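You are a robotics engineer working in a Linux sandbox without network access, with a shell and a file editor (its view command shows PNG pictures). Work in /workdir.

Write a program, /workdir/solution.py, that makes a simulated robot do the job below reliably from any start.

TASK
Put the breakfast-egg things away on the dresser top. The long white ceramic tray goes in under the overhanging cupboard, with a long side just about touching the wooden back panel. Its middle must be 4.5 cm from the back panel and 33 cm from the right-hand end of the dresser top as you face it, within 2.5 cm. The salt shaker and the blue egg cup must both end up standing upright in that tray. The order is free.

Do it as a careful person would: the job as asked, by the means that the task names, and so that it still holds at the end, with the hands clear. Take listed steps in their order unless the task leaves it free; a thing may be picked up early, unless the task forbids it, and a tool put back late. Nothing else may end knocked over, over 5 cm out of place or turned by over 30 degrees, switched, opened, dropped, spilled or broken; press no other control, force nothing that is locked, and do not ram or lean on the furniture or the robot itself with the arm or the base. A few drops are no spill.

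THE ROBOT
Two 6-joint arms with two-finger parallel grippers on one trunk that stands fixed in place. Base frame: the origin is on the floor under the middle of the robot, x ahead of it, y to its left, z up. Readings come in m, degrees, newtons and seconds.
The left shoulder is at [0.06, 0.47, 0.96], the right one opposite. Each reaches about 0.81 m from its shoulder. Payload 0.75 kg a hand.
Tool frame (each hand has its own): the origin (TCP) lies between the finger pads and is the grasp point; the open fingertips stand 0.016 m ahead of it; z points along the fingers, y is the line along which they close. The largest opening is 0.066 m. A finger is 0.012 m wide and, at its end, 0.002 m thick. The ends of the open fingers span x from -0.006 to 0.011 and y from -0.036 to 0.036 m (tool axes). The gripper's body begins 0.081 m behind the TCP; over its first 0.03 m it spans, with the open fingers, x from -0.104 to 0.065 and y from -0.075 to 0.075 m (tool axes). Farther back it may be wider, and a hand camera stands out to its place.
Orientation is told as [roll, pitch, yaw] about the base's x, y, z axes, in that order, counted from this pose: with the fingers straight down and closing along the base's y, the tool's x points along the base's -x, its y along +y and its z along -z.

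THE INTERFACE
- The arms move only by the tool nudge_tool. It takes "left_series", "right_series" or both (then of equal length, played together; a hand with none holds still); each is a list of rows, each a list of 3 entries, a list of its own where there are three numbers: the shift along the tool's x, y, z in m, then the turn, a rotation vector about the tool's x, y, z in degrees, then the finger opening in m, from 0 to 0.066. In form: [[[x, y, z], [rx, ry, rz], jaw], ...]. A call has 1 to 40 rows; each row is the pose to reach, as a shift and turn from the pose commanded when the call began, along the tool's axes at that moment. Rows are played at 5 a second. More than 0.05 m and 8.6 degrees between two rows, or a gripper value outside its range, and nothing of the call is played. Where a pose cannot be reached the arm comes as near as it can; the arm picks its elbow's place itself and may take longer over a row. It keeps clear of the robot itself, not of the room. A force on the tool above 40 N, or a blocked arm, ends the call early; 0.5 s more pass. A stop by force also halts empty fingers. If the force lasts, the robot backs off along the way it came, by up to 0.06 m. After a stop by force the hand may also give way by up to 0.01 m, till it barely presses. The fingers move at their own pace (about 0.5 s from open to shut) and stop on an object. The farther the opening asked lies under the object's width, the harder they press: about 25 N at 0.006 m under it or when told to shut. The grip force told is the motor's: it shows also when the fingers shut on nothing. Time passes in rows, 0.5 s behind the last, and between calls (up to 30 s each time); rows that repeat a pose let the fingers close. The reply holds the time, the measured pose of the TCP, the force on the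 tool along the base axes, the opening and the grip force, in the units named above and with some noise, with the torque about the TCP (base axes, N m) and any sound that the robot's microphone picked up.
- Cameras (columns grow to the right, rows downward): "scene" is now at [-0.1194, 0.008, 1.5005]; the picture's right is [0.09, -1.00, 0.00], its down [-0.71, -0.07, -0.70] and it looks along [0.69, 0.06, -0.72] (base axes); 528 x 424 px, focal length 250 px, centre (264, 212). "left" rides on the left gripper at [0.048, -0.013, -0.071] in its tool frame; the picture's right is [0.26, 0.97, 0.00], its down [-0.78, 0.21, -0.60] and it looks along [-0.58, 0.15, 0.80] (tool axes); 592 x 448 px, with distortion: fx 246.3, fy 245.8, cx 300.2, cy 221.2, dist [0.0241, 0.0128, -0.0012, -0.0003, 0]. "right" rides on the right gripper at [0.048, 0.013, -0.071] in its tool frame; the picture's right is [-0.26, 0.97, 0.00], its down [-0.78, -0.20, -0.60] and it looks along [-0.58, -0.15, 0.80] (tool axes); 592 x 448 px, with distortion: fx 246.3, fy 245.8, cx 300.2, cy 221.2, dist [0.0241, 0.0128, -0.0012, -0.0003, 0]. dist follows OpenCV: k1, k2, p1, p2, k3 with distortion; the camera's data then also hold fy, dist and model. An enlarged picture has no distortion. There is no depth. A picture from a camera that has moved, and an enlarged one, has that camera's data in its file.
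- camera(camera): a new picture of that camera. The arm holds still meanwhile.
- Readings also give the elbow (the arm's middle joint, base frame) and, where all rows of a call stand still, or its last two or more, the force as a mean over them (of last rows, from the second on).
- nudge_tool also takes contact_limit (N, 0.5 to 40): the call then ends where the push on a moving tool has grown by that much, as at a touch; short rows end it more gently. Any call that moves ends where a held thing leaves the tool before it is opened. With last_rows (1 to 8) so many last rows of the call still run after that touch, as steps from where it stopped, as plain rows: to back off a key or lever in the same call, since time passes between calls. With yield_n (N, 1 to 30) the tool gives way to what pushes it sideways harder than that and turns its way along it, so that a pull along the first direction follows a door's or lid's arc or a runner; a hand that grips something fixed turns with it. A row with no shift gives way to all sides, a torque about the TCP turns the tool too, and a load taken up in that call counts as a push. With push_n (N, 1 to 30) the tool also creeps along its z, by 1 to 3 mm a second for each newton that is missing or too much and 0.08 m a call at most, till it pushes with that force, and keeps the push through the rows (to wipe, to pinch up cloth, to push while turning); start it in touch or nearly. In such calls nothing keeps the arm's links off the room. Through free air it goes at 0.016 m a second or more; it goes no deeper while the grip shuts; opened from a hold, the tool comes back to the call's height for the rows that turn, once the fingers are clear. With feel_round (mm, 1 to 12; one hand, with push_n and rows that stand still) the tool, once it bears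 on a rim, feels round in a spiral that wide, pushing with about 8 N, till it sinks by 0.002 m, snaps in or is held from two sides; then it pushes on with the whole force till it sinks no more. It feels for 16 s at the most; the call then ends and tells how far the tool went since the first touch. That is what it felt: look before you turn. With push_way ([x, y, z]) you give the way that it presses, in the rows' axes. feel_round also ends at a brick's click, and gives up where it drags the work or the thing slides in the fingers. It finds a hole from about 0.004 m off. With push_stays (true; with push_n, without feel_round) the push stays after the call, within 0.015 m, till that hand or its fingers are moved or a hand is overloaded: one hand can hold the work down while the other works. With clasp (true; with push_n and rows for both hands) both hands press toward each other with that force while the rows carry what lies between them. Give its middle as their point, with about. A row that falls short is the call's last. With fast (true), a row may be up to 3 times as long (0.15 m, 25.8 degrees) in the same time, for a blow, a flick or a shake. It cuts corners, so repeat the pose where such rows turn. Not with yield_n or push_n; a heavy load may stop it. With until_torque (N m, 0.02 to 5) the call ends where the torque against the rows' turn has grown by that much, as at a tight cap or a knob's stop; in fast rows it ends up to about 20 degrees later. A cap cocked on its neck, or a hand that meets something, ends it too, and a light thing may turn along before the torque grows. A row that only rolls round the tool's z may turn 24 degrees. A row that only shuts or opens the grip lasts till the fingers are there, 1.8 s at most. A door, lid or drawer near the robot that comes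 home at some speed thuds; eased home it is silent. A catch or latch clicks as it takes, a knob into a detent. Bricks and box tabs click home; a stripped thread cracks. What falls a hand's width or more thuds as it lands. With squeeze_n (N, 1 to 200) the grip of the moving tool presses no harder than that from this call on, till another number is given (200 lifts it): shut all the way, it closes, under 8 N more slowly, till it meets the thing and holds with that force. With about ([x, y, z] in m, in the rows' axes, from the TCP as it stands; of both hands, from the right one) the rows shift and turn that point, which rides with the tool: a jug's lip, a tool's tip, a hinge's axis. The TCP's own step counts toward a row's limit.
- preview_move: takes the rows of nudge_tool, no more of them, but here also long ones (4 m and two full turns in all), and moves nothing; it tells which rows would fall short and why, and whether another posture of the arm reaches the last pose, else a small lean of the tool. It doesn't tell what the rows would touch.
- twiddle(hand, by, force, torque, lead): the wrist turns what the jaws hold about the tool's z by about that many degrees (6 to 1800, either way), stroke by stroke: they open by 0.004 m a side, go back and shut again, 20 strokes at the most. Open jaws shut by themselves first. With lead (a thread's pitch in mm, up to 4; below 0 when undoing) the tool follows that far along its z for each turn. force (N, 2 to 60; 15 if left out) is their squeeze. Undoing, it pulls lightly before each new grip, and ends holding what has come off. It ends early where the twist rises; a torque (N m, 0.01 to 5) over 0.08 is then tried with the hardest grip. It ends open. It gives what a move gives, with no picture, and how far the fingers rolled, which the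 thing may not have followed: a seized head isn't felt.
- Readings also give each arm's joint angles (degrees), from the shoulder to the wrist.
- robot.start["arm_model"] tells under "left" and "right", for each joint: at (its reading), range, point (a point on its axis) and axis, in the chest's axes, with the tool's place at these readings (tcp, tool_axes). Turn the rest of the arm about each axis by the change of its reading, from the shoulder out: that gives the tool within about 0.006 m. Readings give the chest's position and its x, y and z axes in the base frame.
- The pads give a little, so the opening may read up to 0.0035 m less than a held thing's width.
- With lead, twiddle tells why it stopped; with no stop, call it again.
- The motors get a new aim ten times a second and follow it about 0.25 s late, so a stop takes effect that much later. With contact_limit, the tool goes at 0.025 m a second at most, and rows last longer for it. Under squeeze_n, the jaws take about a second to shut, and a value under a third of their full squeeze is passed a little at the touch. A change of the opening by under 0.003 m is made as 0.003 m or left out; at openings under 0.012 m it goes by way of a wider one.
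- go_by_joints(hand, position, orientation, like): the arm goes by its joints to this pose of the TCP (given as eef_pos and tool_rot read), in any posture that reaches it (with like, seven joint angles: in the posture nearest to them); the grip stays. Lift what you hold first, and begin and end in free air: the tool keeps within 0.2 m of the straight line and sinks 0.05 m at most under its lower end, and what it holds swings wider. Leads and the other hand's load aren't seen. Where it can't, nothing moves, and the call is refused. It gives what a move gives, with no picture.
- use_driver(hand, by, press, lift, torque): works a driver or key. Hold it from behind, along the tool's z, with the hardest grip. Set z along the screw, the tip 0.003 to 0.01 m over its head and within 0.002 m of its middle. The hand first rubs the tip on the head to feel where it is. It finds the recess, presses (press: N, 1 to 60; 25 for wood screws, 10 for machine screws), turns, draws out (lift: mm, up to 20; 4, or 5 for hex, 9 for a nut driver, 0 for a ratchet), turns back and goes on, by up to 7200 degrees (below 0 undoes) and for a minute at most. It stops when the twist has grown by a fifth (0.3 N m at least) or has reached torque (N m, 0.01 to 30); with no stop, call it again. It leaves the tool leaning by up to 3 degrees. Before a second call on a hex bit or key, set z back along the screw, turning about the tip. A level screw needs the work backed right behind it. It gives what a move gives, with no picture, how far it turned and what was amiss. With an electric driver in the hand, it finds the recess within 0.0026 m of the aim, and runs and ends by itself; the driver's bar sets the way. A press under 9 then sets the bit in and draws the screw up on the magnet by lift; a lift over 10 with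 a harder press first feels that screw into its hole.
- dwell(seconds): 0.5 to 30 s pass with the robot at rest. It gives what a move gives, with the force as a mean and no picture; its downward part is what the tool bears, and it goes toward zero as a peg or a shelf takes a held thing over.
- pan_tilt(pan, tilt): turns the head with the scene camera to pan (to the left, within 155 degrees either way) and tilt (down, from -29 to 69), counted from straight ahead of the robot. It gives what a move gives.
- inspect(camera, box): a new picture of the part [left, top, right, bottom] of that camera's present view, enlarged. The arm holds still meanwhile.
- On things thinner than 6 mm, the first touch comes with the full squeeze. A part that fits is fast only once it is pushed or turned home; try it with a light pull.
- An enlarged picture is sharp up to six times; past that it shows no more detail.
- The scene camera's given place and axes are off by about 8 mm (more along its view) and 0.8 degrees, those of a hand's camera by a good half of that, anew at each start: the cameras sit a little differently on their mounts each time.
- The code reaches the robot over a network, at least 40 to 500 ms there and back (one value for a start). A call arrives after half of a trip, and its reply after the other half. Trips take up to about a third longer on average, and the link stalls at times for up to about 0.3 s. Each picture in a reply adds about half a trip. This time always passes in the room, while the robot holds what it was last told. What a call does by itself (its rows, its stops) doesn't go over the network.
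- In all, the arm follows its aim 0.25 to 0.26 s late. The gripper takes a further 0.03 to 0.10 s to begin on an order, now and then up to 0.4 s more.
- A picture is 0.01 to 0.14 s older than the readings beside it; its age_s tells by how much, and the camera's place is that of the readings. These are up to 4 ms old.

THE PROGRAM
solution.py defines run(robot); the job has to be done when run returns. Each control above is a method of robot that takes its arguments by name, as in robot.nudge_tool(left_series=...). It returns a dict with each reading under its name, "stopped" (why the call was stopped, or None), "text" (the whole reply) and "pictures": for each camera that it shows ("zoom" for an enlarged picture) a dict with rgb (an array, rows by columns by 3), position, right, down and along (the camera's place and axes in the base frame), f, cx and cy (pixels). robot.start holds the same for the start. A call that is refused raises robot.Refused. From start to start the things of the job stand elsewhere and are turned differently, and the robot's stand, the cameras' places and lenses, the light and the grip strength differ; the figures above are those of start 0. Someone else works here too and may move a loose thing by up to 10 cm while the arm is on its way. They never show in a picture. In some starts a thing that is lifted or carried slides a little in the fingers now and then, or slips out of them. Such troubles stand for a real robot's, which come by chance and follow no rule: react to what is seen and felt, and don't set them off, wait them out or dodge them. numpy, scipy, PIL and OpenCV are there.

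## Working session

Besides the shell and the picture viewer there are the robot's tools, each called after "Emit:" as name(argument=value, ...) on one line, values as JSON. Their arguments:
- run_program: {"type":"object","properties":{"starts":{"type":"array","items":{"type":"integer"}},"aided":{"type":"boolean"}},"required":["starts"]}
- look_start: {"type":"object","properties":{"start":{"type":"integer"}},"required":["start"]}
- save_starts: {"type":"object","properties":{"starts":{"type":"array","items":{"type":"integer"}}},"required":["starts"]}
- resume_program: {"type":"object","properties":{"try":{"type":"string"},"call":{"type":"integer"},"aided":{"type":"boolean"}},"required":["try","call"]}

Start 0 reads:
time_s: 0.0
left_eef_pos: [0.3398, 0.2447, 1.0936]
left_tool_rot: [0.5, 0.4, 0.0]
left_force: [0.5, -0.6, -1.8]
left_ft_torque: [-0.05, 0.03, 0.04]
left_finger_gap: 0.0659
left_grasp_force: 0.1
left_joint angles: [38.9, 0.7, 0.0, 82.8, -0.1, 97.1, 38.8]
left_elbow: [0.1091, 0.4302, 1.2591]
right_eef_pos: [0.287, -0.0426, 1.0924]
right_tool_rot: [-0.6, 0.4, 0.0]
right_force: [-1.2, -1.3, -0.1]
right_ft_torque: [0.05, -0.03, 0.07]
right_finger_gap: 0.0659
right_grasp_force: 0.0
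right_joint angles: [62.0, 31.1, 0.0, 38.2, 0.1, 111.4, 61.9]
right_elbow: [0.1569, -0.2879, 1.1861]
chest position: [0.0001, 0.0, 0.9599]
chest axes: [[1.0, 0.0, 0.0], [0.0, 1.0, 0.0], [0.0, 0.0, 1.0]]
head pan, tilt: [5.2, 45.8]
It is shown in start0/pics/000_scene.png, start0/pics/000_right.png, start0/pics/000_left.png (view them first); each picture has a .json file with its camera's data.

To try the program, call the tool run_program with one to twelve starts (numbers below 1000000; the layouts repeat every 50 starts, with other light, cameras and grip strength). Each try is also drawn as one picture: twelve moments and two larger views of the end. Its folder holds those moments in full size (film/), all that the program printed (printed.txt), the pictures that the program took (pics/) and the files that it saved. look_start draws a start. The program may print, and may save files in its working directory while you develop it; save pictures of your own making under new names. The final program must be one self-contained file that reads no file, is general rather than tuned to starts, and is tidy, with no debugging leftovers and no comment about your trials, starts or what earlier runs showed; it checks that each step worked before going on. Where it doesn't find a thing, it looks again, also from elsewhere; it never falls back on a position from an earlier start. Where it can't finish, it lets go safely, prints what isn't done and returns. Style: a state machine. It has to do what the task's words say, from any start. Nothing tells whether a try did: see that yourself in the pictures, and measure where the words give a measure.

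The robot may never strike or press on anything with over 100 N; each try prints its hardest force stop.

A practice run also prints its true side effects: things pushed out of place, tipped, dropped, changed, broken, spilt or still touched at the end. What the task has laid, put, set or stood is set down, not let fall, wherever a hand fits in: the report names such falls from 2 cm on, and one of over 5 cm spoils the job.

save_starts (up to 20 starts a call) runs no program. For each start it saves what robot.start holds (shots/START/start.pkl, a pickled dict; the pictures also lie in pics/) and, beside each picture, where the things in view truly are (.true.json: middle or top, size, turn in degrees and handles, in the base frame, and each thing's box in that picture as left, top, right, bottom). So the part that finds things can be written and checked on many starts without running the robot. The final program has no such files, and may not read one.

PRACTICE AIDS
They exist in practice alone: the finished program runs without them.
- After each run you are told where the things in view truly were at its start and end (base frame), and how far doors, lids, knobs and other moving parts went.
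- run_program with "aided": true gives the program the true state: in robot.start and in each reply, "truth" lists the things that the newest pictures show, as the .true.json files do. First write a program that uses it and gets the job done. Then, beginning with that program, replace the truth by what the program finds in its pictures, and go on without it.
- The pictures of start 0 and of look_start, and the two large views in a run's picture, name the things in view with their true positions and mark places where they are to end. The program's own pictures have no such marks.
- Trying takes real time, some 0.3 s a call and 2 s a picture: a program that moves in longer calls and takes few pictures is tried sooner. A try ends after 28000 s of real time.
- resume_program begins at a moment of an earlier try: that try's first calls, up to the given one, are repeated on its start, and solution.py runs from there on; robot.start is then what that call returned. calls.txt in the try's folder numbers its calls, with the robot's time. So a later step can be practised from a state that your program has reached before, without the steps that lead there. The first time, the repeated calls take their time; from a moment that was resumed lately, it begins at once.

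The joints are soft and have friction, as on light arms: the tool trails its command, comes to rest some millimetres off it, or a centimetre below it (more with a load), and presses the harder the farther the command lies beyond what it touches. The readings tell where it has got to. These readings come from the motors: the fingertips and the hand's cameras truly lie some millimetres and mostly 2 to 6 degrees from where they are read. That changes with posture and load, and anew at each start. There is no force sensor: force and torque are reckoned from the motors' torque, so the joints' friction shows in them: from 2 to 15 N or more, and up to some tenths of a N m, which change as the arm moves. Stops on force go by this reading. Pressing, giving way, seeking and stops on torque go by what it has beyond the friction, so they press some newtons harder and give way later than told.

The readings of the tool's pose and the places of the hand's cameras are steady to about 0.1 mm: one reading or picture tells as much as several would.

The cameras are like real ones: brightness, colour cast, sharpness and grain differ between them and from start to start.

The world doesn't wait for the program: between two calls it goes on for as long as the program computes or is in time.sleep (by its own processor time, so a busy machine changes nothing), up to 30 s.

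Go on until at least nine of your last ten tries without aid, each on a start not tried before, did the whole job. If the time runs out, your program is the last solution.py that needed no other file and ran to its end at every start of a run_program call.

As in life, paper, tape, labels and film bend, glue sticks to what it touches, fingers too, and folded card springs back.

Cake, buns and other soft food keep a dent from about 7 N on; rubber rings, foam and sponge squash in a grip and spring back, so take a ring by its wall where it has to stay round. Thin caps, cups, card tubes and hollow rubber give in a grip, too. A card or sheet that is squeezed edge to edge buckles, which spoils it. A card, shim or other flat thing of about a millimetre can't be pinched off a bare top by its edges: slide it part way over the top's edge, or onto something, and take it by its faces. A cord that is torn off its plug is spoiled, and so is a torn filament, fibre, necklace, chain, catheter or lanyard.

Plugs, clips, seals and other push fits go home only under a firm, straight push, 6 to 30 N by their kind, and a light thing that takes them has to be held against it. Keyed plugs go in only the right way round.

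```bash
cd /workdir; ls -laR . | head -50; cat start0/pics/*.json; nproc; free -g; python3 -V; pip list 2>/dev/null
```

```text
.:
total 16
drwxr-xr-x  4 agent agent 4096 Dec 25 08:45 .
drwxr-xr-x 22 root  root  4096 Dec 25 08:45 ..
drwxr-xr-x  2 agent agent 4096 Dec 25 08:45 pics
drwxr-xr-x  3 agent agent 4096 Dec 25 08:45 start0

./pics:
total 8
drwxr-xr-x 2 agent agent 4096 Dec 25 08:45 .
drwxr-xr-x 4 agent agent 4096 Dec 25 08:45 ..

./start0:
total 12
drwxr-xr-x 3 agent agent 4096 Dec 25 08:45 .
drwxr-xr-x 4 agent agent 4096 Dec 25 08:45 ..
drwxr-xr-x 2 agent agent 4096 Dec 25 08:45 pics

./start0/pics:
total 1124
drwxr-xr-x 2 agent agent   4096 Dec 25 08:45 .
drwxr-xr-x 3 agent agent   4096 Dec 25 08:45 ..
-rw-r--r-- 1 agent agent    275 Jan  1  1970 000_left.json
-rw-r--r-- 1 agent agent 361740 Jan  1  1970 000_left.png
-rw-r--r-- 1 agent agent    277 Jan  1  1970 000_right.json
-rw-r--r-- 1 agent agent 398428 Jan  1  1970 000_right.png
-rw-r--r-- 1 agent agent    197 Jan  1  1970 000_scene.json
-rw-r--r-- 1 agent agent 362035 Jan  1  1970 000_scene.png
{"position": [0.2924, 0.2323, 1.1649], "right": [-0.255, 0.9669, 0.0095], "down": [0.7801, 0.1999, 0.593], "along": [0.5714, 0.1587, -0.8052], "f": 246.3, "cx": 300.2, "cy": 221.2, "fy": 245.8, "dist": [0.0241, 0.0128, -0.0012, -0.0003, 0], "model": "radial", "age_s": 0.041}{"position": [0.2392, -0.0284, 1.1626], "right": [0.255, 0.9668, -0.0124], "down": [0.7795, -0.198, 0.5943], "along": [0.5721, -0.1612, -0.8042], "f": 246.3, "cx": 300.2, "cy": 221.2, "fy": 245.8, "dist": [0.0241, 0.0128, -0.0012, -0.0003, 0], "model": "radial", "age_s": 0.03}{"position": [-0.1194, 0.008, 1.5005], "right": [0.0908, -0.9959, 0.0], "down": [-0.7137, -0.065, -0.6974], "along": [0.6945, 0.0633, -0.7167], "f": 250.2, "cx": 264.0, "cy":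 212.0, "age_s": 0.035}2
               total        used        free      shared  buff/cache   available
Mem:               3           0           3           0           0           3
Swap:              0           0           0
Python 3.13.15
```

View /workdir/start0/pics/000_scene.png

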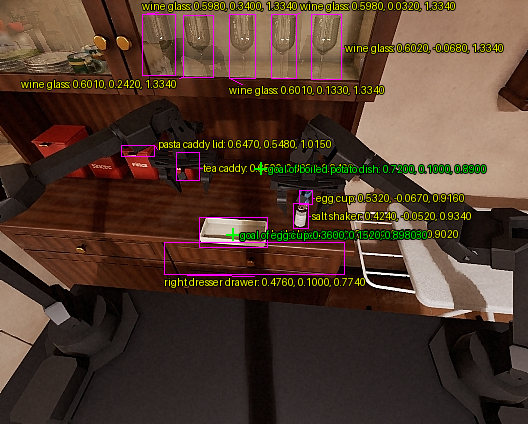

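View /workdir/start0/pics/000_right.png

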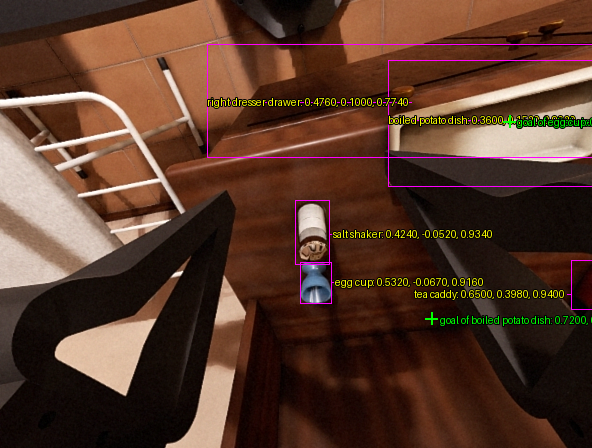

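View /workdir/start0/pics/000_left.png

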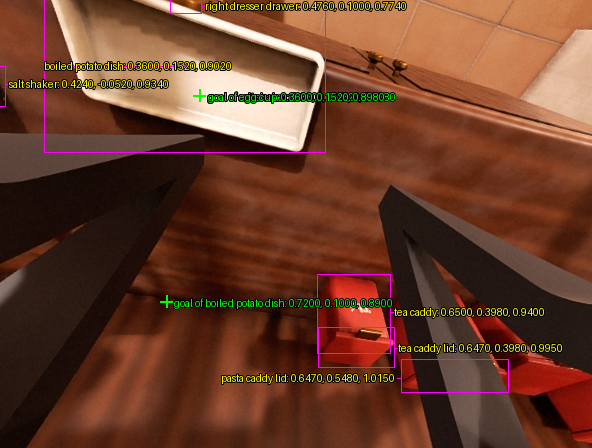

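Emit:
save_starts(starts=[0,1,2,3,4,5,6,7,8,9,10,11,12,13,14,15,16,17,18,19])

```text
shots/0: start.pkl, pics/000_scene.true.json, pics/000_right.true.json, pics/000_left.true.json
shots/1: start.pkl, pics/000_scene.true.json, pics/000_right.true.json, pics/000_left.true.json
shots/2: start.pkl, pics/000_scene.true.json, pics/000_right.true.json, pics/000_left.true.json
shots/3: start.pkl, pics/000_scene.true.json, pics/000_right.true.json, pics/000_left.true.json
shots/4: start.pkl, pics/000_scene.true.json, pics/000_right.true.json, pics/000_left.true.json
shots/5: start.pkl, pics/000_scene.true.json, pics/000_right.true.json, pics/000_left.true.json
shots/6: start.pkl, pics/000_scene.true.json, pics/000_right.true.json, pics/000_left.true.json
shots/7: start.pkl, pics/000_scene.true.json, pics/000_right.true.json, pics/000_left.true.json
shots/8: start.pkl, pics/000_scene.true.json, pics/000_right.true.json, pics/000_left.true.json
shots/9: start.pkl, pics/000_scene.true.json, pics/000_right.true.json, pics/000_left.true.json
shots/10: start.pkl, pics/000_scene.true.json, pics/000_right.true.json, pics/000_left.true.json
shots/11: start.pkl, pics/000_scene.true.json, pics/000_right.true.json, pics/000_left.true.json
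shots/12: start.pkl, pics/000_scene.true.json, pics/000_right.true.json, pics/000_left.true.json
shots/13: start.pkl, pics/000_scene.true.json, pics/000_right.true.json, pics/000_left.true.json
shots/14: start.pkl, pics/000_scene.true.json, pics/000_right.true.json, pics/000_left.true.json
shots/15: start.pkl, pics/000_scene.true.json, pics/000_right.true.json, pics/000_left.true.json
shots/16: start.pkl, pics/000_scene.true.json, pics/000_right.true.json, pics/000_left.true.json
shots/17: start.pkl, pics/000_scene.true.json, pics/000_right.true.json, pics/000_left.true.json
shots/18: start.pkl, pics/000_scene.true.json, pics/000_right.true.json, pics/000_left.true.json
shots/19: start.pkl, pics/000_scene.true.json, pics/000_right.true.json, pics/000_left.true.json
```

```bash
cd /workdir; ls -R shots | head -30; cat shots/0/pics/*scene*.true.json; python3 -c "
import pickle
d=pickle.load(open('shots/0/start.pkl','rb'))
for k,v in d.items():
    if k=='pictures':
        for c,p in v.items(): print(c,{a:(b if a!='rgb' else b.shape) for a,b in p.items()})
    else: print(k,repr(v))
"; python3 -c "import numpy,scipy,cv2,PIL;print(numpy.__version__,scipy.__version__,cv2.__version__,PIL.__version__)"; python3 -c "import matplotlib"; python3 -c "import torch"; python3 -c "import sklearn"; which gcc g++
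```

```text
shots:
0
1
10
11
12
13
14
15
16
17
18
19
2
3
4
5
6
7
8
9

shots/0:
pics
start.pkl

shots/0/pics:
000_left.json
000_left.png
000_left.true.json
{"time_s": 0.0, "things": [{"name": "boiled potato dish", "centre": [0.36, 0.152, 0.902], "size": [0.085, 0.2, 0.025], "yaw": 0.0, "tilt": 0, "foot_top_z": [0.89, 0.915], "box": [199, 217, 267, 247]}, {"name": "dresser top", "top": [0.536, 0.4, 0.89], "size": [1.1, 0.36], "yaw": -90.0}, {"name": "salt shaker", "centre": [0.424, -0.052, 0.934], "size": [0.042, 0.042, 0.088], "yaw": -78.0, "tilt": 0, "foot_top_z": [0.89, 0.978], "box": [293, 203, 308, 228]}, {"name": "egg cup", "centre": [0.532, -0.067, 0.916], "size": [0.046, 0.046, 0.052], "yaw": 41.0, "tilt": 0, "foot_top_z": [0.89, 0.942], "box": [299, 190, 312, 204]}, {"name": "wine glass", "centre": [0.601, 0.242, 1.334], "size": [0.062, 0.062, 0.137], "yaw": -104.0, "tilt": 0, "foot_top_z": [1.266, 1.403], "box": [183, 15, 213, 77]}, {"name": "tea caddy lid", "centre": [0.647, 0.398, 0.995], "handles": [[0.593, 0.398, 0.995]], "moves": "turns", "axis": [0.0, 1.0, 0.0], "pivot": [0.694, 0.398, 0.993], "now": -0.0, "shut_open": [0.0, 100.0]}, {"name": "wine glass", "centre": [0.598, 0.34, 1.334], "size": [0.062, 0.062, 0.137], "yaw": -95.0, "tilt": 0, "foot_top_z": [1.266, 1.403], "box": [142, 14, 175, 75]}, {"name": "wine glass", "centre": [0.601, 0.133, 1.334], "size": [0.062, 0.062, 0.137], "yaw": -103.0, "tilt": 0, "foot_top_z": [1.266, 1.403], "box": [229, 14, 255, 78]}, {"name": "right dresser drawer", "centre": [0.476, 0.1, 0.774], "handles": [[0.322, 0.1, 0.79]], "moves": "slides", "axis": [-1.0, 0.0, 0.0], "now": 0.0, "shut_open": [0.0, 0.272], "box": [164, 242, 344, 274]}, {"name": "tea caddy", "centre": [0.65, 0.398, 0.94], "size": [0.085, 0.085, 0.1], "yaw":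 -90.0, "tilt": 0, "foot_top_z": [0.89, 0.99], "box": [176, 152, 199, 180]}, {"name": "wine glass", "centre": [0.602, -0.068, 1.334], "size": [0.062, 0.062, 0.137], "yaw": -81.0, "tilt": 0, "foot_top_z": [1.266, 1.403], "box": [311, 14, 341, 79]}, {"name": "wine glass", "centre": [0.598, 0.032, 1.334], "size": [0.062, 0.062, 0.137], "yaw": -77.0, "tilt": 0, "foot_top_z": [1.266, 1.403], "box": [271, 14, 296, 78]}, {"name": "pasta caddy lid", "centre": [0.647, 0.548, 1.015], "handles": [[0.586, 0.548, 1.015]], "moves": "turns", "axis": [0.0, 1.0, 0.0], "pivot": [0.702, 0.548, 1.013], "now": -0.0, "shut_open": [0.0, 100.0], "box": [121, 145, 154, 156]}]}stopped None
text 'time_s: 0.0\nleft_eef_pos: [0.3398, 0.2447, 1.0936]\nleft_tool_rot: [0.5, 0.4, 0.0]\nleft_force: [0.5, -0.6, -1.8]\nleft_ft_torque: [-0.05, 0.03, 0.04]\nleft_finger_gap: 0.0659\nleft_grasp_force: 0.1\nleft_joint angles: [38.9, 0.7, 0.0, 82.8, -0.1, 97.1, 38.8]\nleft_elbow: [0.1091, 0.4302, 1.2591]\nright_eef_pos: [0.287, -0.0426, 1.0924]\nright_tool_rot: [-0.6, 0.4, 0.0]\nright_force: [-1.2, -1.3, -0.1]\nright_ft_torque: [0.05, -0.03, 0.07]\nright_finger_gap: 0.0659\nright_grasp_force: 0.0\nright_joint angles: [62.0, 31.1, 0.0, 38.2, 0.1, 111.4, 61.9]\nright_elbow: [0.1569, -0.2879, 1.1861]\nchest position: [0.0001, 0.0, 0.9599]\nchest axes: [[1.0, 0.0, 0.0], [0.0, 1.0, 0.0], [0.0, 0.0, 1.0]]\nhead pan, tilt: [5.2, 45.8]'
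time_s 0.0
left_eef_pos [0.3398, 0.2447, 1.0936]
left_tool_rot [0.5, 0.4, 0.0]
left_force [0.5, -0.6, -1.8]
left_ft_torque [-0.05, 0.03, 0.04]
left_finger_gap 0.0659
left_grasp_force 0.1
left_joint angles [38.9, 0.7, 0.0, 82.8, -0.1, 97.1, 38.8]
left_elbow [0.1091, 0.4302, 1.2591]
right_eef_pos [0.287, -0.0426, 1.0924]
right_tool_rot [-0.6, 0.4, 0.0]
right_force [-1.2, -1.3, -0.1]
right_ft_torque [0.05, -0.03, 0.07]
right_finger_gap 0.0659
right_grasp_force 0.0
right_joint angles [62.0, 31.1, 0.0, 38.2, 0.1, 111.4, 61.9]
right_elbow [0.1569, -0.2879, 1.1861]
chest position [0.0001, 0.0, 0.9599]
chest axes [[1.0, 0.0, 0.0], [0.0, 1.0, 0.0], [0.0, 0.0, 1.0]]
head pan, tilt [5.2, 45.8]
scene {'position': array([-0.1194,  0.008 ,  1.5005]), 'right': array([ 0.0908, -0.9959,  0.    ]), 'down': array([-0.7137, -0.065 , -0.6974]), 'along': array([ 0.6945,  0.0633, -0.7167]), 'f': 250.2, 'cx': 264.0, 'cy': 212.0, 'age_s': 0.035, 'rgb': (424, 528, 3)}
right {'position': array([ 0.2392, -0.0284,  1.1626]), 'right': array([ 0.255 ,  0.9668, -0.0124]), 'down': array([ 0.7795, -0.198 ,  0.5943]), 'along': array([ 0.5721, -0.1612, -0.8042]), 'f': 246.3, 'cx': 300.2, 'cy': 221.2, 'fy': 245.8, 'dist': array([ 0.0241,  0.0128, -0.0012, -0.0003,  0.    ]), 'model': 'radial', 'age_s': 0.03, 'rgb': (448, 592, 3)}
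left {'position': array([0.2924, 0.2323, 1.1649]), 'right': array([-0.255 ,  0.9669,  0.0095]), 'down': array([0.7801, 0.1999, 0.593 ]), 'along': array([ 0.5714,  0.1587, -0.8052]), 'f': 246.3, 'cx': 300.2, 'cy': 221.2, 'fy': 245.8, 'dist': array([ 0.0241,  0.0128, -0.0012, -0.0003,  0.    ]), 'model': 'radial', 'age_s': 0.041, 'rgb': (448, 592, 3)}
arm_model {'left': {'at': [38.88, 0.72, 0.0, 82.77, -0.07, 97.14, 38.78], 'range': [[-175.0, 175.0], [-104.0, 70.0], [0.0, 0.0], [2.0, 178.0], [-175.0, 175.0], [-105.0, 126.0], [-175.0, 175.0]], 'point': [[0.06, 0.47, -0.048], [0.06, 0.47, 0.0], [0.06, 0.47, 0.0], [0.1093, 0.4303, 0.2992], [0.264, 0.3055, 0.3219], [0.3413, 0.2432, 0.3332], [0.3405, 0.244, 0.2285]], 'axis': [[0.0, 0.0, -1.0], [0.6277, 0.7785, 0.0], [0.0, 0.0, 0.0], [0.6277, 0.7785, 0.0], [-0.7734, 0.6237, -0.1133], [0.6276, 0.7785, 0.0012], [0.0078, -0.0079, 0.9999]], 'slides': [False, False, False, False, False, False, False], 'tcp': [0.3398, 0.2447, 0.1335], 'tool_axes': [[-1.0, 0.0008, 0.007], [0.0009, 1.0, 0.0079], [-0.007, 0.0079, -0.9999]]}, 'right': {'at': [62.02, 31.1, 0.0, 38.22, 0.05, 111.43, 61.94], 'range': [[-175.0, 175.0], [-104.0, 70.0], [0.0, 0.0], [2.0, 178.0], [-175.0, 175.0], [-105.0, 126.0], [-175.0, 175.0]], 'point': [[0.06, -0.47, -0.0481], [0.06, -0.47, 0.0], [0.06, -0.47, 0.0], [0.1566, -0.2881, 0.2261], [0.2444, -0.1229, 0.2967], [0.2883, -0.0403, 0.3321], [0.2876, -0.0414, 0.2273]], 'axis': [[0.0, 0.0, 1.0], [-0.8831, 0.4692, 0.0], [0.0, 0.0, 0.0], [-0.8831, 0.4692, 0.0], [0.439, 0.8262, 0.3531], [-0.8832, 0.4689, 0.0008], [-0.0069, -0.0112, -0.9999]], 'slides': [False, False, False, False, False, False, False], 'tcp': [0.287, -0.0425, 0.1323], 'tool_axes': [[-1.0, -0.0008, 0.0061], [-0.0009, 0.9999, -0.0112], [-0.0061, -0.0112, -0.9999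]]}}
2.3.5 1.16.1 4.12.0 12.3.0Traceback (most recent call last):
  File "<string>", line 1, in <module>
    import matplotlib
ModuleNotFoundError: No module named 'matplotlib'
Traceback (most recent call last):
  File "<string>", line 1, in <module>
    import torch
ModuleNotFoundError: No module named 'torch'
Traceback (most recent call last):
  File "<string>", line 1, in <module>
    import sklearn
ModuleNotFoundError: No module named 'sklearn'
which: no gcc in (/usr/local/sbin:/usr/local/bin:/usr/sbin:/usr/bin:/sbin:/bin)
which: no g++ in (/usr/local/sbin:/usr/local/bin:/usr/sbin:/usr/bin:/sbin:/bin)
```

```bash
cd /workdir; cat > truthlist.py <<'E'
import json,pickle,sys
for s in range(20):
    T={}
    for c in ['scene','left','right']:
        for t in json.load(open(f'shots/{s}/pics/000_{c}.true.json'))['things']:
            T.setdefault(t['name'],t)
    d=pickle.load(open(f'shots/{s}/start.pkl','rb'))
    print('---',s,d['left_eef_pos'],d['right_eef_pos'],d['head pan, tilt'],d['pictures']['scene']['f'],d['pictures']['scene']['position'],d['pictures']['scene']['rgb'].shape,d['pictures']['left']['f'], d['chest position'])
    for n in T:
        t=T[n]
        if n in('wine glass',) or 'lid' in n: continue
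        print('   ',n,t.get('centre',t.get('top')),t.get('size'),t.get('yaw'))
E
python3 truthlist.py
```

```text
--- 0 [0.3398, 0.2447, 1.0936] [0.287, -0.0426, 1.0924] [5.2, 45.8] 250.2 [-0.1194  0.008   1.5005] (424, 528, 3) 246.3 [0.0001, 0.0, 0.9599]
    boiled potato dish [0.36, 0.152, 0.902] [0.085, 0.2, 0.025] 0.0
    dresser top [0.536, 0.4, 0.89] [1.1, 0.36] -90.0
    salt shaker [0.424, -0.052, 0.934] [0.042, 0.042, 0.088] -78.0
    egg cup [0.532, -0.067, 0.916] [0.046, 0.046, 0.052] 41.0
    right dresser drawer [0.476, 0.1, 0.774] None None
    tea caddy [0.65, 0.398, 0.94] [0.085, 0.085, 0.1] -90.0
--- 1 [0.2984, 0.1911, 1.0938] [0.289, -0.025, 1.0918] [17.7, 39.6] 258.0 [-0.1181  0.0284  1.5102] (424, 528, 3) 246.3 [0.0001, -0.0, 0.9599]
    boiled potato dish [0.378, 0.188, 0.902] [0.085, 0.2, 0.025] 0.0
    dresser top [0.536, 0.5, 0.89] [1.1, 0.36] -90.0
    salt shaker [0.367, 0.036, 0.934] [0.042, 0.042, 0.088] 21.0
    egg cup [0.547, -0.055, 0.916] [0.046, 0.046, 0.052] 48.0
    right dresser drawer [0.476, 0.2, 0.774] None None
--- 2 [0.3181, 0.1573, 1.0934] [0.2657, -0.1167, 1.0933] [-9.1, 46.1] 239.1 [-0.1205 -0.0139  1.4999] (424, 528, 3) 246.3 [0.0001, 0.0001, 0.9601]
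    boiled potato dish [0.513, 0.057, 0.902] [0.085, 0.2, 0.025] 0.0
    dresser top [0.536, 0.4, 0.89] [1.1, 0.36] -90.0
    salt shaker [0.357, -0.082, 0.934] [0.042, 0.042, 0.088] -154.0
    egg cup [0.572, -0.112, 0.916] [0.046, 0.046, 0.052] 82.0
    right dresser drawer [0.476, 0.1, 0.774] None None
    tea caddy [0.65, 0.349, 0.94] [0.085, 0.085, 0.1] -90.0
--- 3 [0.2706, 0.1061, 1.0936] [0.2596, -0.1297, 1.0937] [-3.0, 42.6] 212.2 [-0.1163 -0.0047  1.5054] (424, 528, 3) 246.3 [-0.0, -0.0, 0.96]
    boiled potato dish [0.398, 0.033, 0.902] [0.085, 0.2, 0.025] 0.0
    dresser top [0.536, 0.4, 0.89] [1.1, 0.36] -90.0
    salt shaker [0.402, -0.152, 0.934] [0.042, 0.042, 0.088] -1.0
    egg cup [0.569, -0.112, 0.916] [0.046, 0.046, 0.052] -138.0
    right dresser drawer [0.476, 0.1, 0.774] None None
--- 4 [0.3142, 0.1645, 1.093] [0.2775, -0.0846, 1.093] [-9.9, 39.1] 206.4 [-0.1147 -0.0161  1.5109] (424, 528, 3) 246.3 [0.0001, -0.0002, 0.9601]
    boiled potato dish [0.362, 0.025, 0.902] [0.085, 0.2, 0.025] 0.0
    dresser top [0.536, 0.4, 0.89] [1.1, 0.36] -90.0
    salt shaker [0.51, -0.035, 0.934] [0.042, 0.042, 0.088] 90.0
    egg cup [0.47, -0.116, 0.916] [0.046, 0.046, 0.052] -11.0
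    right dresser drawer [0.476, 0.1, 0.774] None None
    tea caddy [0.612, 0.43, 0.94] [0.085, 0.085, 0.1] -90.0
--- 5 [0.311, 0.1697, 1.1306] [0.2723, -0.0993, 1.0933] [13.8, 45.8] 213.7 [-0.1216  0.021   1.5003] (424, 528, 3) 246.3 [-0.0, 0.0, 0.96]
    boiled potato dish [0.637, 0.063, 0.902] [0.085, 0.2, 0.025] 0.0
    dresser top [0.536, 0.4, 0.89] [1.1, 0.36] -90.0
    salt shaker [0.396, -0.113, 0.934] [0.042, 0.042, 0.088] 171.0
    egg cup [0.52, 0.01, 0.916] [0.046, 0.046, 0.052] -158.0
    right dresser drawer [0.476, 0.1, 0.774] None None
--- 6 [0.2943, 0.1966, 1.094] [0.2842, -0.0581, 1.0923] [10.8, 38.0] 260.7 [-0.1142  0.0178  1.5128] (424, 528, 3) 246.3 [0.0, -0.0001, 0.9601]
    boiled potato dish [0.453, 0.193, 0.902] [0.085, 0.2, 0.025] 0.0
    dresser top [0.536, 0.4, 0.89] [1.1, 0.36] -90.0
    salt shaker [0.403, 0.039, 0.934] [0.042, 0.042, 0.088] -46.0
    egg cup [0.453, -0.075, 0.916] [0.046, 0.046, 0.052] 53.0
    right dresser drawer [0.476, 0.1, 0.774] None None
    tea caddy [0.583, 0.43, 0.94] [0.085, 0.085, 0.1] -90.0
--- 7 [0.3138, 0.1638, 1.1151] [0.2809, -0.0722, 1.0917] [-2.8, 41.8] 235.3 [-0.1155 -0.0044  1.5067] (424, 528, 3) 246.3 [0.0, -0.0, 0.96]
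    boiled potato dish [0.399, 0.194, 0.902] [0.085, 0.2, 0.025] 0.0
    dresser top [0.536, 0.4, 0.89] [1.1, 0.36] -90.0
    salt shaker [0.392, -0.083, 0.934] [0.042, 0.042, 0.088] -73.0
    egg cup [0.523, -0.089, 0.916] [0.046, 0.046, 0.052] -100.0
    right dresser drawer [0.476, 0.1, 0.774] None None
--- 8 [0.3467, 0.2352, 1.0933] [0.2786, -0.0806, 1.0928] [-1.2, 44.9] 213.1 [-0.1182 -0.0019  1.5017] (424, 528, 3) 246.3 [-0.0001, 0.0001, 0.96]
    boiled potato dish [0.586, 0.192, 0.902] [0.085, 0.2, 0.025] 0.0
    dresser top [0.536, 0.45, 0.89] [1.1, 0.36] -90.0
    salt shaker [0.397, -0.108, 0.934] [0.042, 0.042, 0.088] 120.0
    egg cup [0.55, -0.033, 0.916] [0.046, 0.046, 0.052] 24.0
    right dresser drawer [0.476, 0.15, 0.774] None None
    tea caddy [0.65, 0.519, 0.94] [0.085, 0.085, 0.1] -90.0
--- 9 [0.3125, 0.1676, 1.0931] [0.2656, -0.1165, 1.0936] [-13.9, 36.7] 214.7 [-0.1142 -0.0228  1.5151] (424, 528, 3) 246.3 [0.0001, 0.0, 0.9599]
    boiled potato dish [0.489, 0.057, 0.902] [0.085, 0.2, 0.025] 0.0
    dresser top [0.536, 0.4, 0.89] [1.1, 0.36] -90.0
    salt shaker [0.365, -0.003, 0.934] [0.042, 0.042, 0.088] 62.0
    egg cup [0.472, -0.088, 0.916] [0.046, 0.046, 0.052] -15.0
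    right dresser drawer [0.476, 0.1, 0.774] None None
    tea caddy [0.65, 0.366, 0.94] [0.085, 0.085, 0.1] -90.0
--- 10 [0.312, 0.1682, 1.0936] [0.2807, -0.0733, 1.0928] [15.1, 48.9] 211.2 [-0.1251  0.0221  1.4956] (424, 528, 3) 246.3 [-0.0, -0.0003, 0.96]
    boiled potato dish [0.444, 0.181, 0.902] [0.085, 0.2, 0.025] 0.0
    dresser top [0.536, 0.4, 0.89] [1.1, 0.36] -90.0
    salt shaker [0.399, -0.155, 0.934] [0.042, 0.042, 0.088] 25.0
    egg cup [0.539, -0.143, 0.916] [0.046, 0.046, 0.052] -27.0
    right dresser drawer [0.476, 0.1, 0.774] None None
    tea caddy [0.65, 0.371, 0.94] [0.085, 0.085, 0.1] -90.0
--- 11 [0.3125, 0.1675, 1.121] [0.2815, -0.0693, 1.0925] [13.0, 36.5] 204.9 [-0.1138  0.0215  1.5154] (424, 528, 3) 246.3 [0.0, 0.0, 0.9599]
    boiled potato dish [0.395, 0.189, 0.902] [0.085, 0.2, 0.025] 0.0
    dresser top [0.536, 0.4, 0.89] [1.1, 0.36] -90.0
    salt shaker [0.437, -0.012, 0.934] [0.042, 0.042, 0.088] -60.0
    egg cup [0.425, -0.131, 0.916] [0.046, 0.046, 0.052] 61.0
    right dresser drawer [0.476, 0.1, 0.774] None None
    tea caddy [0.595, 0.43, 0.94] [0.085, 0.085, 0.1] -90.0
--- 12 [0.2771, 0.0866, 1.0925] [0.2698, -0.1063, 1.1156] [5.9, 43.8] 267.6 [-0.1177  0.0092  1.5034] (424, 528, 3) 246.3 [-0.0001, -0.0, 0.96]
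    boiled potato dish [0.408, 0.039, 0.902] [0.085, 0.2, 0.025] 0.0
    dresser top [0.536, 0.4, 0.89] [1.1, 0.36] -90.0
    salt shaker [0.351, -0.158, 0.934] [0.042, 0.042, 0.088] 130.0
    egg cup [0.551, -0.07, 0.916] [0.046, 0.046, 0.052] -121.0
    right dresser drawer [0.476, 0.1, 0.774] None None
--- 13 [0.2883, 0.2069, 1.1538] [0.2831, -0.0614, 1.0923] [2.9, 39.6] 204.3 [-0.1137  0.0048  1.5102] (424, 528, 3) 246.3 [-0.0001, -0.0003, 0.9602]
    boiled potato dish [0.394, 0.165, 0.902] [0.085, 0.2, 0.025] 0.0
    dresser top [0.536, 0.4, 0.89] [1.1, 0.36] -90.0
    salt shaker [0.405, -0.148, 0.934] [0.042, 0.042, 0.088] 25.0
    egg cup [0.525, -0.062, 0.916] [0.046, 0.046, 0.052] -3.0
    right dresser drawer [0.476, 0.1, 0.774] None None
--- 14 [0.2996, 0.1896, 1.0934] [0.2808, -0.0723, 1.0922] [24.3, 35.8] 207.9 [-0.1194  0.0396  1.5165] (424, 528, 3) 246.3 [0.0, -0.0001, 0.96]
    boiled potato dish [0.376, 0.132, 0.902] [0.085, 0.2, 0.025] 0.0
    dresser top [0.536, 0.5, 0.89] [1.1, 0.36] -90.0
    salt shaker [0.365, -0.048, 0.934] [0.042, 0.042, 0.088] -173.0
    egg cup [0.531, 0.076, 0.916] [0.046, 0.046, 0.052] 129.0
    right dresser drawer [0.476, 0.2, 0.774] None None
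--- 15 [0.291, 0.7524, 1.0786] [0.282, -0.0668, 1.0926] [1.3, 53.5] 196.7 [-0.1271  0.0018  1.4891] (424, 528, 3) 246.3 [0.0, -0.0001, 0.9599]
    boiled potato dish [0.61, 0.17, 0.902] [0.085, 0.2, 0.025] 0.0
    dresser top [0.536, 0.45, 0.89] [1.1, 0.36] -90.0
    salt shaker [0.461, -0.071, 0.934] [0.042, 0.042, 0.088] 2.0
    egg cup [0.575, -0.101, 0.916] [0.046, 0.046, 0.052] 173.0
    left dresser drawer [0.476, 0.75, 0.774] None None
    green coffee cup [0.591, 0.61, 1.292] [0.093, 0.055, 0.052] -91.0
    saucer [0.634, 0.749, 1.274] [0.136, 0.136, 0.017] -93.0
    right dresser drawer [0.476, 0.15, 0.774] None None
    sugar caddy [0.692, 0.78, 0.94] [0.115, 0.115, 0.1] -90.0
--- 16 [0.3028, 0.7432, 1.0803] [0.2767, -0.0859, 1.0925] [-9.2, 53.6] 231.8 [-0.1282 -0.0128  1.489 ] (424, 528, 3) 246.3 [0.0001, 0.0, 0.9603]
    boiled potato dish [0.504, 0.127, 0.902] [0.085, 0.2, 0.025] 0.0
    dresser top [0.536, 0.4, 0.89] [1.1, 0.36] -90.0
    salt shaker [0.419, -0.029, 0.934] [0.042, 0.042, 0.088] -26.0
    egg cup [0.533, -0.146, 0.916] [0.046, 0.046, 0.052] -156.0
    left dresser drawer [0.476, 0.7, 0.774] None None
    flour caddy [0.65, 0.81, 0.965] [0.125, 0.125, 0.15] -90.0
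    sugar caddy [0.65, 0.66, 0.94] [0.115, 0.115, 0.1] -90.0
    right dresser drawer [0.476, 0.1, 0.774] None None
    pasta caddy [0.65, 0.51, 0.95] [0.1, 0.1, 0.12] -90.0
--- 17 [0.2619, 0.1254, 1.0933] [0.2622, -0.1251, 1.093] [6.3, 45.4] 258.0 [-0.1192  0.0098  1.501 ] (424, 528, 3) 246.3 [0.0002, -0.0, 0.96]
    boiled potato dish [0.36, 0.062, 0.902] [0.085, 0.2, 0.025] 0.0
    dresser top [0.536, 0.4, 0.89] [1.1, 0.36] -90.0
    salt shaker [0.39, -0.154, 0.934] [0.042, 0.042, 0.088] -171.0
    egg cup [0.541, -0.094, 0.916] [0.046, 0.046, 0.052] -13.0
    right dresser drawer [0.476, 0.1, 0.774] None None
--- 18 [0.3067, 0.178, 1.094] [0.2867, -0.0427, 1.0923] [-7.5, 39.5] 226.8 [-0.1143 -0.0122  1.5104] (424, 528, 3) 246.3 [0.0002, -0.0, 0.96]
    boiled potato dish [0.45, 0.189, 0.902] [0.085, 0.2, 0.025] 0.0
    dresser top [0.536, 0.4, 0.89] [1.1, 0.36] -90.0
    salt shaker [0.455, -0.04, 0.934] [0.042, 0.042, 0.088] -106.0
    egg cup [0.377, -0.152, 0.916] [0.046, 0.046, 0.052] 161.0
    right dresser drawer [0.476, 0.1, 0.774] None None
    tea caddy [0.584, 0.43, 0.94] [0.085, 0.085, 0.1] -90.0
--- 19 [0.2613, 0.1269, 1.0931] [0.2626, -0.1236, 1.093] [11.7, 47.6] 207.3 [-0.1225  0.0175  1.4977] (424, 528, 3) 246.3 [0.0001, 0.0001, 0.9602]
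    boiled potato dish [0.579, 0.081, 0.902] [0.085, 0.2, 0.025] 0.0
    dresser top [0.536, 0.4, 0.89] [1.1, 0.36] -90.0
    salt shaker [0.51, -0.066, 0.934] [0.042, 0.042, 0.088] -36.0
    egg cup [0.565, -0.15, 0.916] [0.046, 0.046, 0.052] 32.0
    right dresser drawer [0.476, 0.1, 0.774] None None
```

```bash
cd /workdir; python3 -c "
import pickle,numpy as np
from PIL import Image
for k in range(2):
    ims=[pickle.load(open(f'shots/{s}/start.pkl','rb'))['pictures']['scene']['rgb'] for s in range(k*9,k*9+9)]
    Image.fromarray(np.vstack([np.hstack(ims[i*3:i*3+3]) for i in range(3)])).save(f'm{k}.png')
"
```

```text
(no output)
```

View /workdir/m0.png

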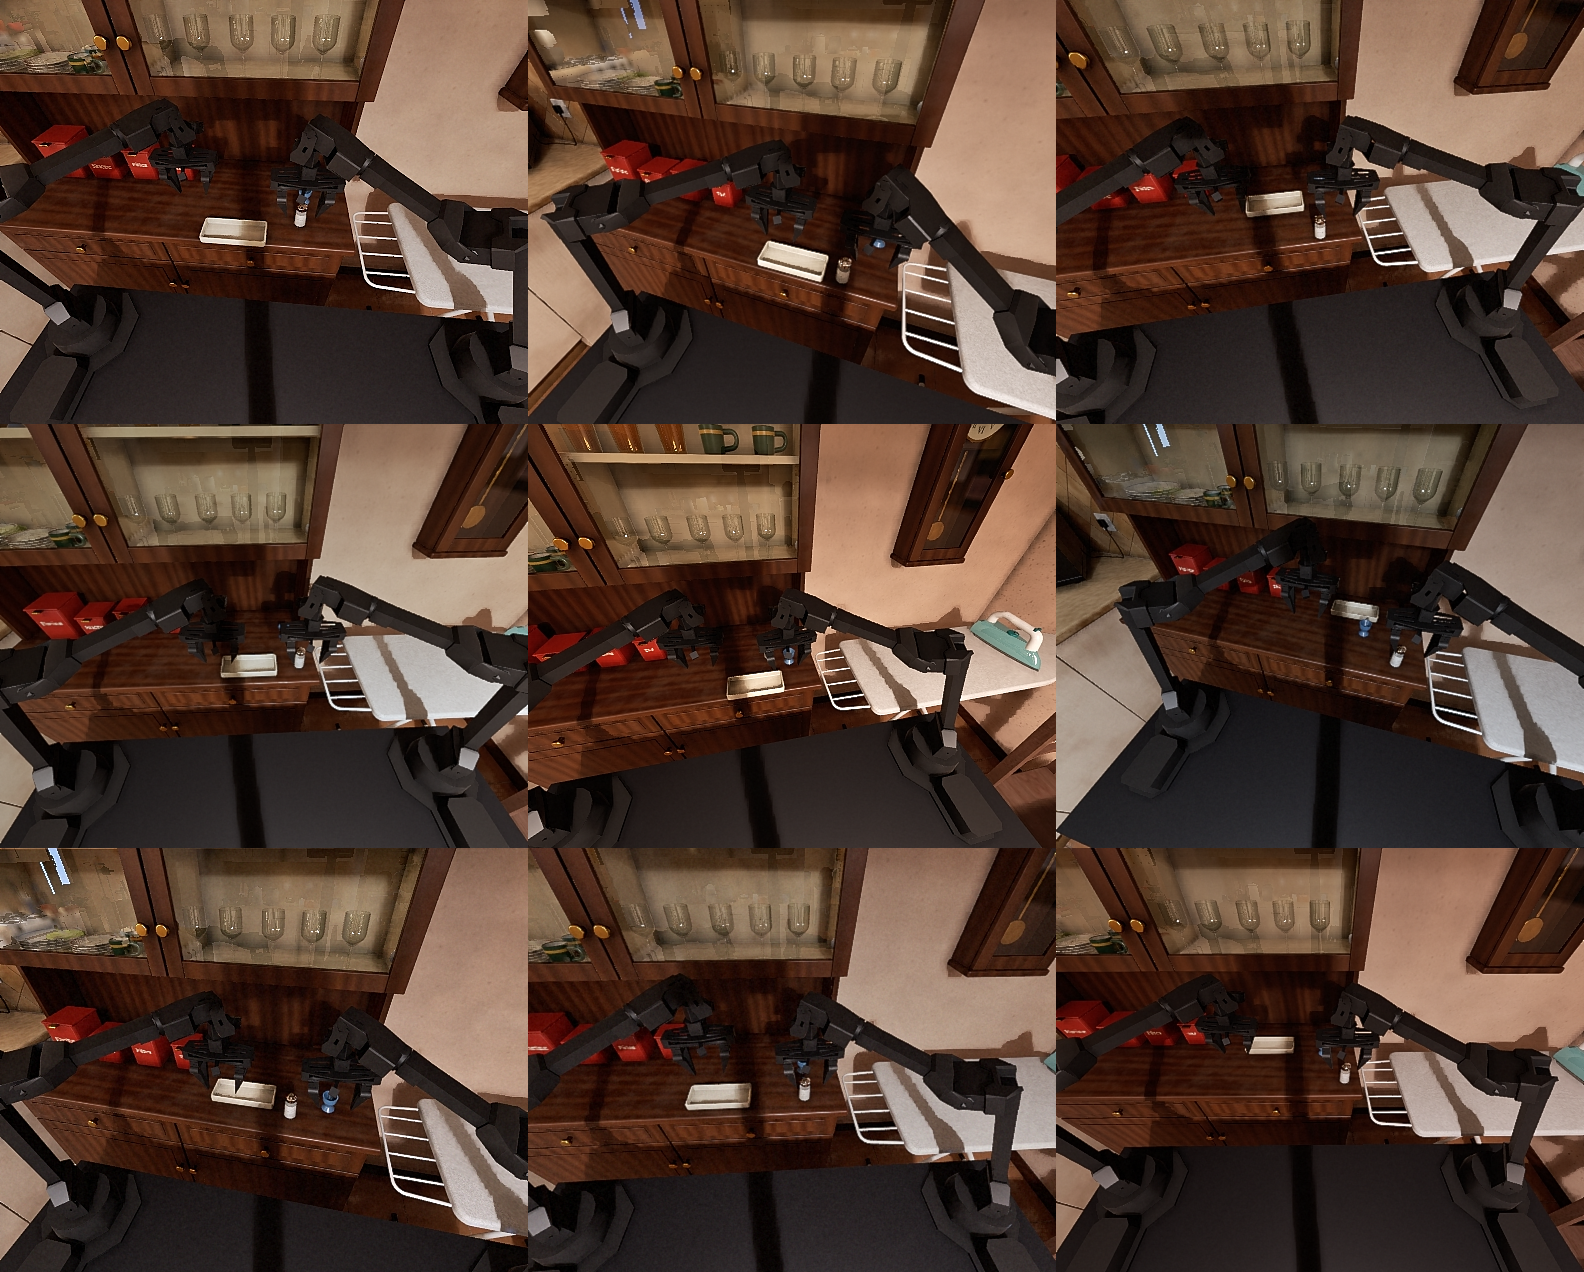

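```bash
cd /workdir; cat > solution.py <<'E'
import numpy as np, pickle
from scipy.spatial.transform import Rotation as Rot
R0=np.diag([-1.,1.,-1.])
def pose(r,h):
    return np.array(r[h+'_eef_pos']), Rot.from_euler('xyz',r[h+'_tool_rot'],degrees=True).as_matrix()@R0
def rows_to(p0,Rm,p1,R1,jaw,step=0.03,rstep=6):
    dp=Rm.T@(p1-p0); rv=Rot.from_matrix(Rm.T@R1).as_rotvec(degrees=True)
    n=int(max(np.linalg.norm(dp)/step,np.linalg.norm(rv)/rstep))+1
    return [[list(dp*k/n),list(rv*k/n),jaw] for k in range(1,n+1)]
def run(robot):
    r=robot.start
    print(r.keys()); print(r.get('truth'))
    pl,Rl=pose(r,'left'); pr,Rr=pose(r,'right')
    print(Rl, r['arm_model']['left']['tool_axes'])
    a=rows_to(pl,Rl,np.array([0.28,0.55,1.12]),R0,0.066)
    b=rows_to(pr,Rr,np.array([0.28,-0.45,1.12]),R0,0.066)
    n=max(len(a),len(b)); a+= [a[-1]]*(n-len(a)); b+=[b[-1]]*(n-len(b))
    r=robot.nudge_tool(left_series=a,right_series=b)
    print(r['text']); print(r.keys(), r['pictures'].keys())
    r=robot.pan_tilt(pan=0,tilt=35); print(r['text'],r['pictures'].keys())
    r=robot.camera(camera='scene'); print(r['text'])
    for box in ([132,106,396,318],[180,180,356,320],[200,220,288,290],[270,200,358,270],[250,130,400,250]):
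        r=robot.inspect(camera='scene',box=box); print(r['text']); print({k:(v if k!='rgb' else v.shape) for k,v in r['pictures']['zoom'].items()})
    r=robot.preview_move(left_series=[[[-0.4,-0.4,0.15],[0,0,0],0.066]]); print(r)
    r=robot.dwell(seconds=1); print(r['text'])
E
```

```text
(no output)
```

Emit:
run_program(starts=[0], aided=true)

```text
start 0: the program ran to its end; ended at 7 s after 10 calls; force stops 0; side effects: none; picture: runs/002_start0/film.png
truly, at the start (base frame, m): boiled potato dish middle [0.36, 0.152, 0.902], turned 0.0 degrees; dresser top top [0.536, 0.4, 0.89], turned -90.0 degrees; salt shaker middle [0.424, -0.052, 0.934], turned -78.0 degrees; egg cup middle [0.532, -0.067, 0.916], turned 41.0 degrees; wine glass middle [0.601, 0.242, 1.334], turned -104.0 degrees; tea caddy lid middle [0.647, 0.398, 0.995], turned to -0.0 degrees (shut 0.0, open 100.0); wine glass middle [0.598, 0.34, 1.334], turned -95.0 degrees; wine glass middle [0.601, 0.133, 1.334], turned -103.0 degrees; right dresser drawer middle [0.476, 0.1, 0.774], slid to 0.0 (shut 0.0, open 0.272); tea caddy middle [0.65, 0.398, 0.94], turned -90.0 degrees; wine glass middle [0.602, -0.068, 1.334], turned -81.0 degrees; wine glass middle [0.598, 0.032, 1.334], turned -77.0 degrees; pasta caddy lid middle [0.647, 0.548, 1.015], turned to -0.0 degrees (shut 0.0, open 100.0)
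truly, at the end (base frame, m): boiled potato dish middle [0.36, 0.152, 0.902], turned 0.0 degrees; dresser top top [0.536, 0.4, 0.89], turned -90.0 degrees; salt shaker middle [0.424, -0.052, 0.934], turned -78.0 degrees; egg cup middle [0.532, -0.067, 0.916], turned 41.0 degrees; green coffee cup middle [0.591, 0.56, 1.292], turned -91.0 degrees; pasta caddy lid middle [0.647, 0.548, 1.015], turned to -0.0 degrees (shut 0.0, open 100.0); pasta caddy middle [0.65, 0.548, 0.95], turned -90.0 degrees; saucer middle [0.634, 0.699, 1.274], turned -93.0 degrees; sugar caddy lid middle [0.647, 0.698, 0.995], turned to -0.0 degrees (shut 0.0, open 100.0); saucer middle [0.634, 0.699, 1.281], turned -93.0 degrees; saucer middle [0.634, 0.699, 1.288], turned -93.0 degrees; tea caddy lid middle [0.647, 0.398, 0.995], turned to -0.0 degrees (shut 0.0, open 100.0); left dresser drawer middle [0.476, 0.7, 0.774], slid to 0.0 (shut 0.0, open 0.272); saucer middle [0.634, 0.699, 1.295], turned -93.0 degrees; green coffee cup middle [0.669, 0.562, 1.292], turned -94.0 degrees; sugar caddy middle [0.65, 0.698, 0.94], turned -90.0 degrees
truly, parts that move: tea caddy lid turns from 0 (shut) to 100 (open) degrees: -0 at the start, -0 to -0 on the way, -0 at the end; right dresser drawer slides from 0 (shut) to 272 (open) mm: 0 at the start, 0 to 0 on the way, 0 at the end; pasta caddy lid turns from 0 (shut) to 100 (open) degrees: -0 at the start, -0 to -0 on the way, -0 at the end; sugar caddy lid turns from 0 (shut) to 100 (open) degrees: -0 at the start, -0 to -0 on the way, -0 at the end; left dresser drawer slides from 0 (shut) to 272 (open) mm: 0 at the start, 0 to 0 on the way, 0 at the end
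, 'pivot': [0.702, 0.548, 1.013], 'now': -0.0, 'shut_open': [0.0, 100.0]}, {'name': 'pasta caddy', 'centre': [0.65, 0.548, 0.95], 'size': [0.1, 0.1, 0.12], 'yaw': -90.0, 'tilt': 0, 'foot_top_z': [0.89, 1.01]}, {'name': 'sugar caddy lid', 'centre': [0.647, 0.698, 0.995], 'handles': [[0.578, 0.698, 0.995]], 'moves': 'turns', 'axis': [0.0, 1.0, 0.0], 'pivot': [0.709, 0.698, 0.993], 'now': -0.0, 'shut_open': [0.0, 100.0]}, {'name': 'saucer', 'centre': [0.634, 0.699, 1.274], 'size': [0.136, 0.136, 0.017], 'yaw': -93.0, 'tilt': 0, 'foot_top_z': [1.266, 1.283]}, {'name': 'saucer', 'centre': [0.634, 0.699, 1.281], 'size': [0.136, 0.136, 0.017], 'yaw': -93.0, 'tilt': 0, 'foot_top_z': [1.273, 1.29]}, {'name': 'saucer', 'centre': [0.634, 0.699, 1.288], 'size': [0.136, 0.136, 0.017], 'yaw': -93.0, 'tilt': 0, 'foot_top_z': [1.28, 1.297]}, {'name': 'tea caddy lid', 'centre': [0.647, 0.398, 0.995], 'handles': [[0.593, 0.398, 0.995]], 'moves': 'turns', 'axis': [0.0, 1.0, 0.0], 'pivot': [0.694, 0.398, 0.993], 'now': -0.0, 'shut_open': [0.0, 100.0]}, {'name': 'left dresser drawer', 'centre': [0.476, 0.7, 0.774], 'handles': [[0.322, 0.7, 0.79]], 'moves': 'slides', 'axis': [-1.0, 0.0, 0.0], 'now': 0.0, 'shut_open': [0.0, 0.272]}, {'name': 'saucer', 'centre': [0.634, 0.699, 1.295], 'size': [0.136, 0.136, 0.017], 'yaw': -93.0, 'tilt': 0, 'foot_top_z': [1.287, 1.304]}, {'name': 'green coffee cup', 'centre': [0.669, 0.562, 1.292], 'size': [0.093, 0.055, 0.052], 'yaw': -94.0, 'tilt': 0, 'foot_top_z': [1.266, 1.318], 'handles': [[0.666, 0.523, 1.296]]}, {'name': 'sugar caddy', 'centre': [0.65, 0.698, 0.94], 'size': [0.115, 0.115, 0.1], 'yaw': -90.0, 'tilt': 0, 'foot_top_z': [0.89, 0.99]}], 'pictures': {}}
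time_s: 7.0
left_eef_pos: [0.28, 0.551, 1.1162]
left_tool_rot: [-0.9, 0.3, -0.1]
left_force: [-1.7, -0.8, -6.5]
left_mean force: [-1.79, -1.97, -7.38]
left_ft_torque: [0.18, -0.28, 0.06]
left_finger_gap: 0.0659
left_grasp_force: 0.1
left_joint angles: [-20.9, -22.2, 0.0, 101.5, 0.7, 101.3, -20.9]
left_elbow: [0.006, 0.4492, 1.2601]
right_eef_pos: [0.2813, -0.4507, 1.116]
right_tool_rot: [0.8, 0.5, 0.1]
right_force: [9.6, 1.2, 4.3]
right_mean force: [9.91, 1.37, 4.67]
right_ft_torque: [-0.04, -0.35, -0.02]
right_finger_gap: 0.0659
right_grasp_force: 0.1
right_joint angles: [4.2, -24.6, 0.0, 103.5, 0.9, 101.6, 4.3]
right_elbow: [-0.0109, -0.4749, 1.2578]
chest position: [0.0001, 0.0, 0.9599]
chest axes: [[1.0, 0.0, 0.0], [0.0, 1.0, 0.0], [0.0, 0.0, 1.0]]
head pan, tilt: [0.1, 34.9]
```

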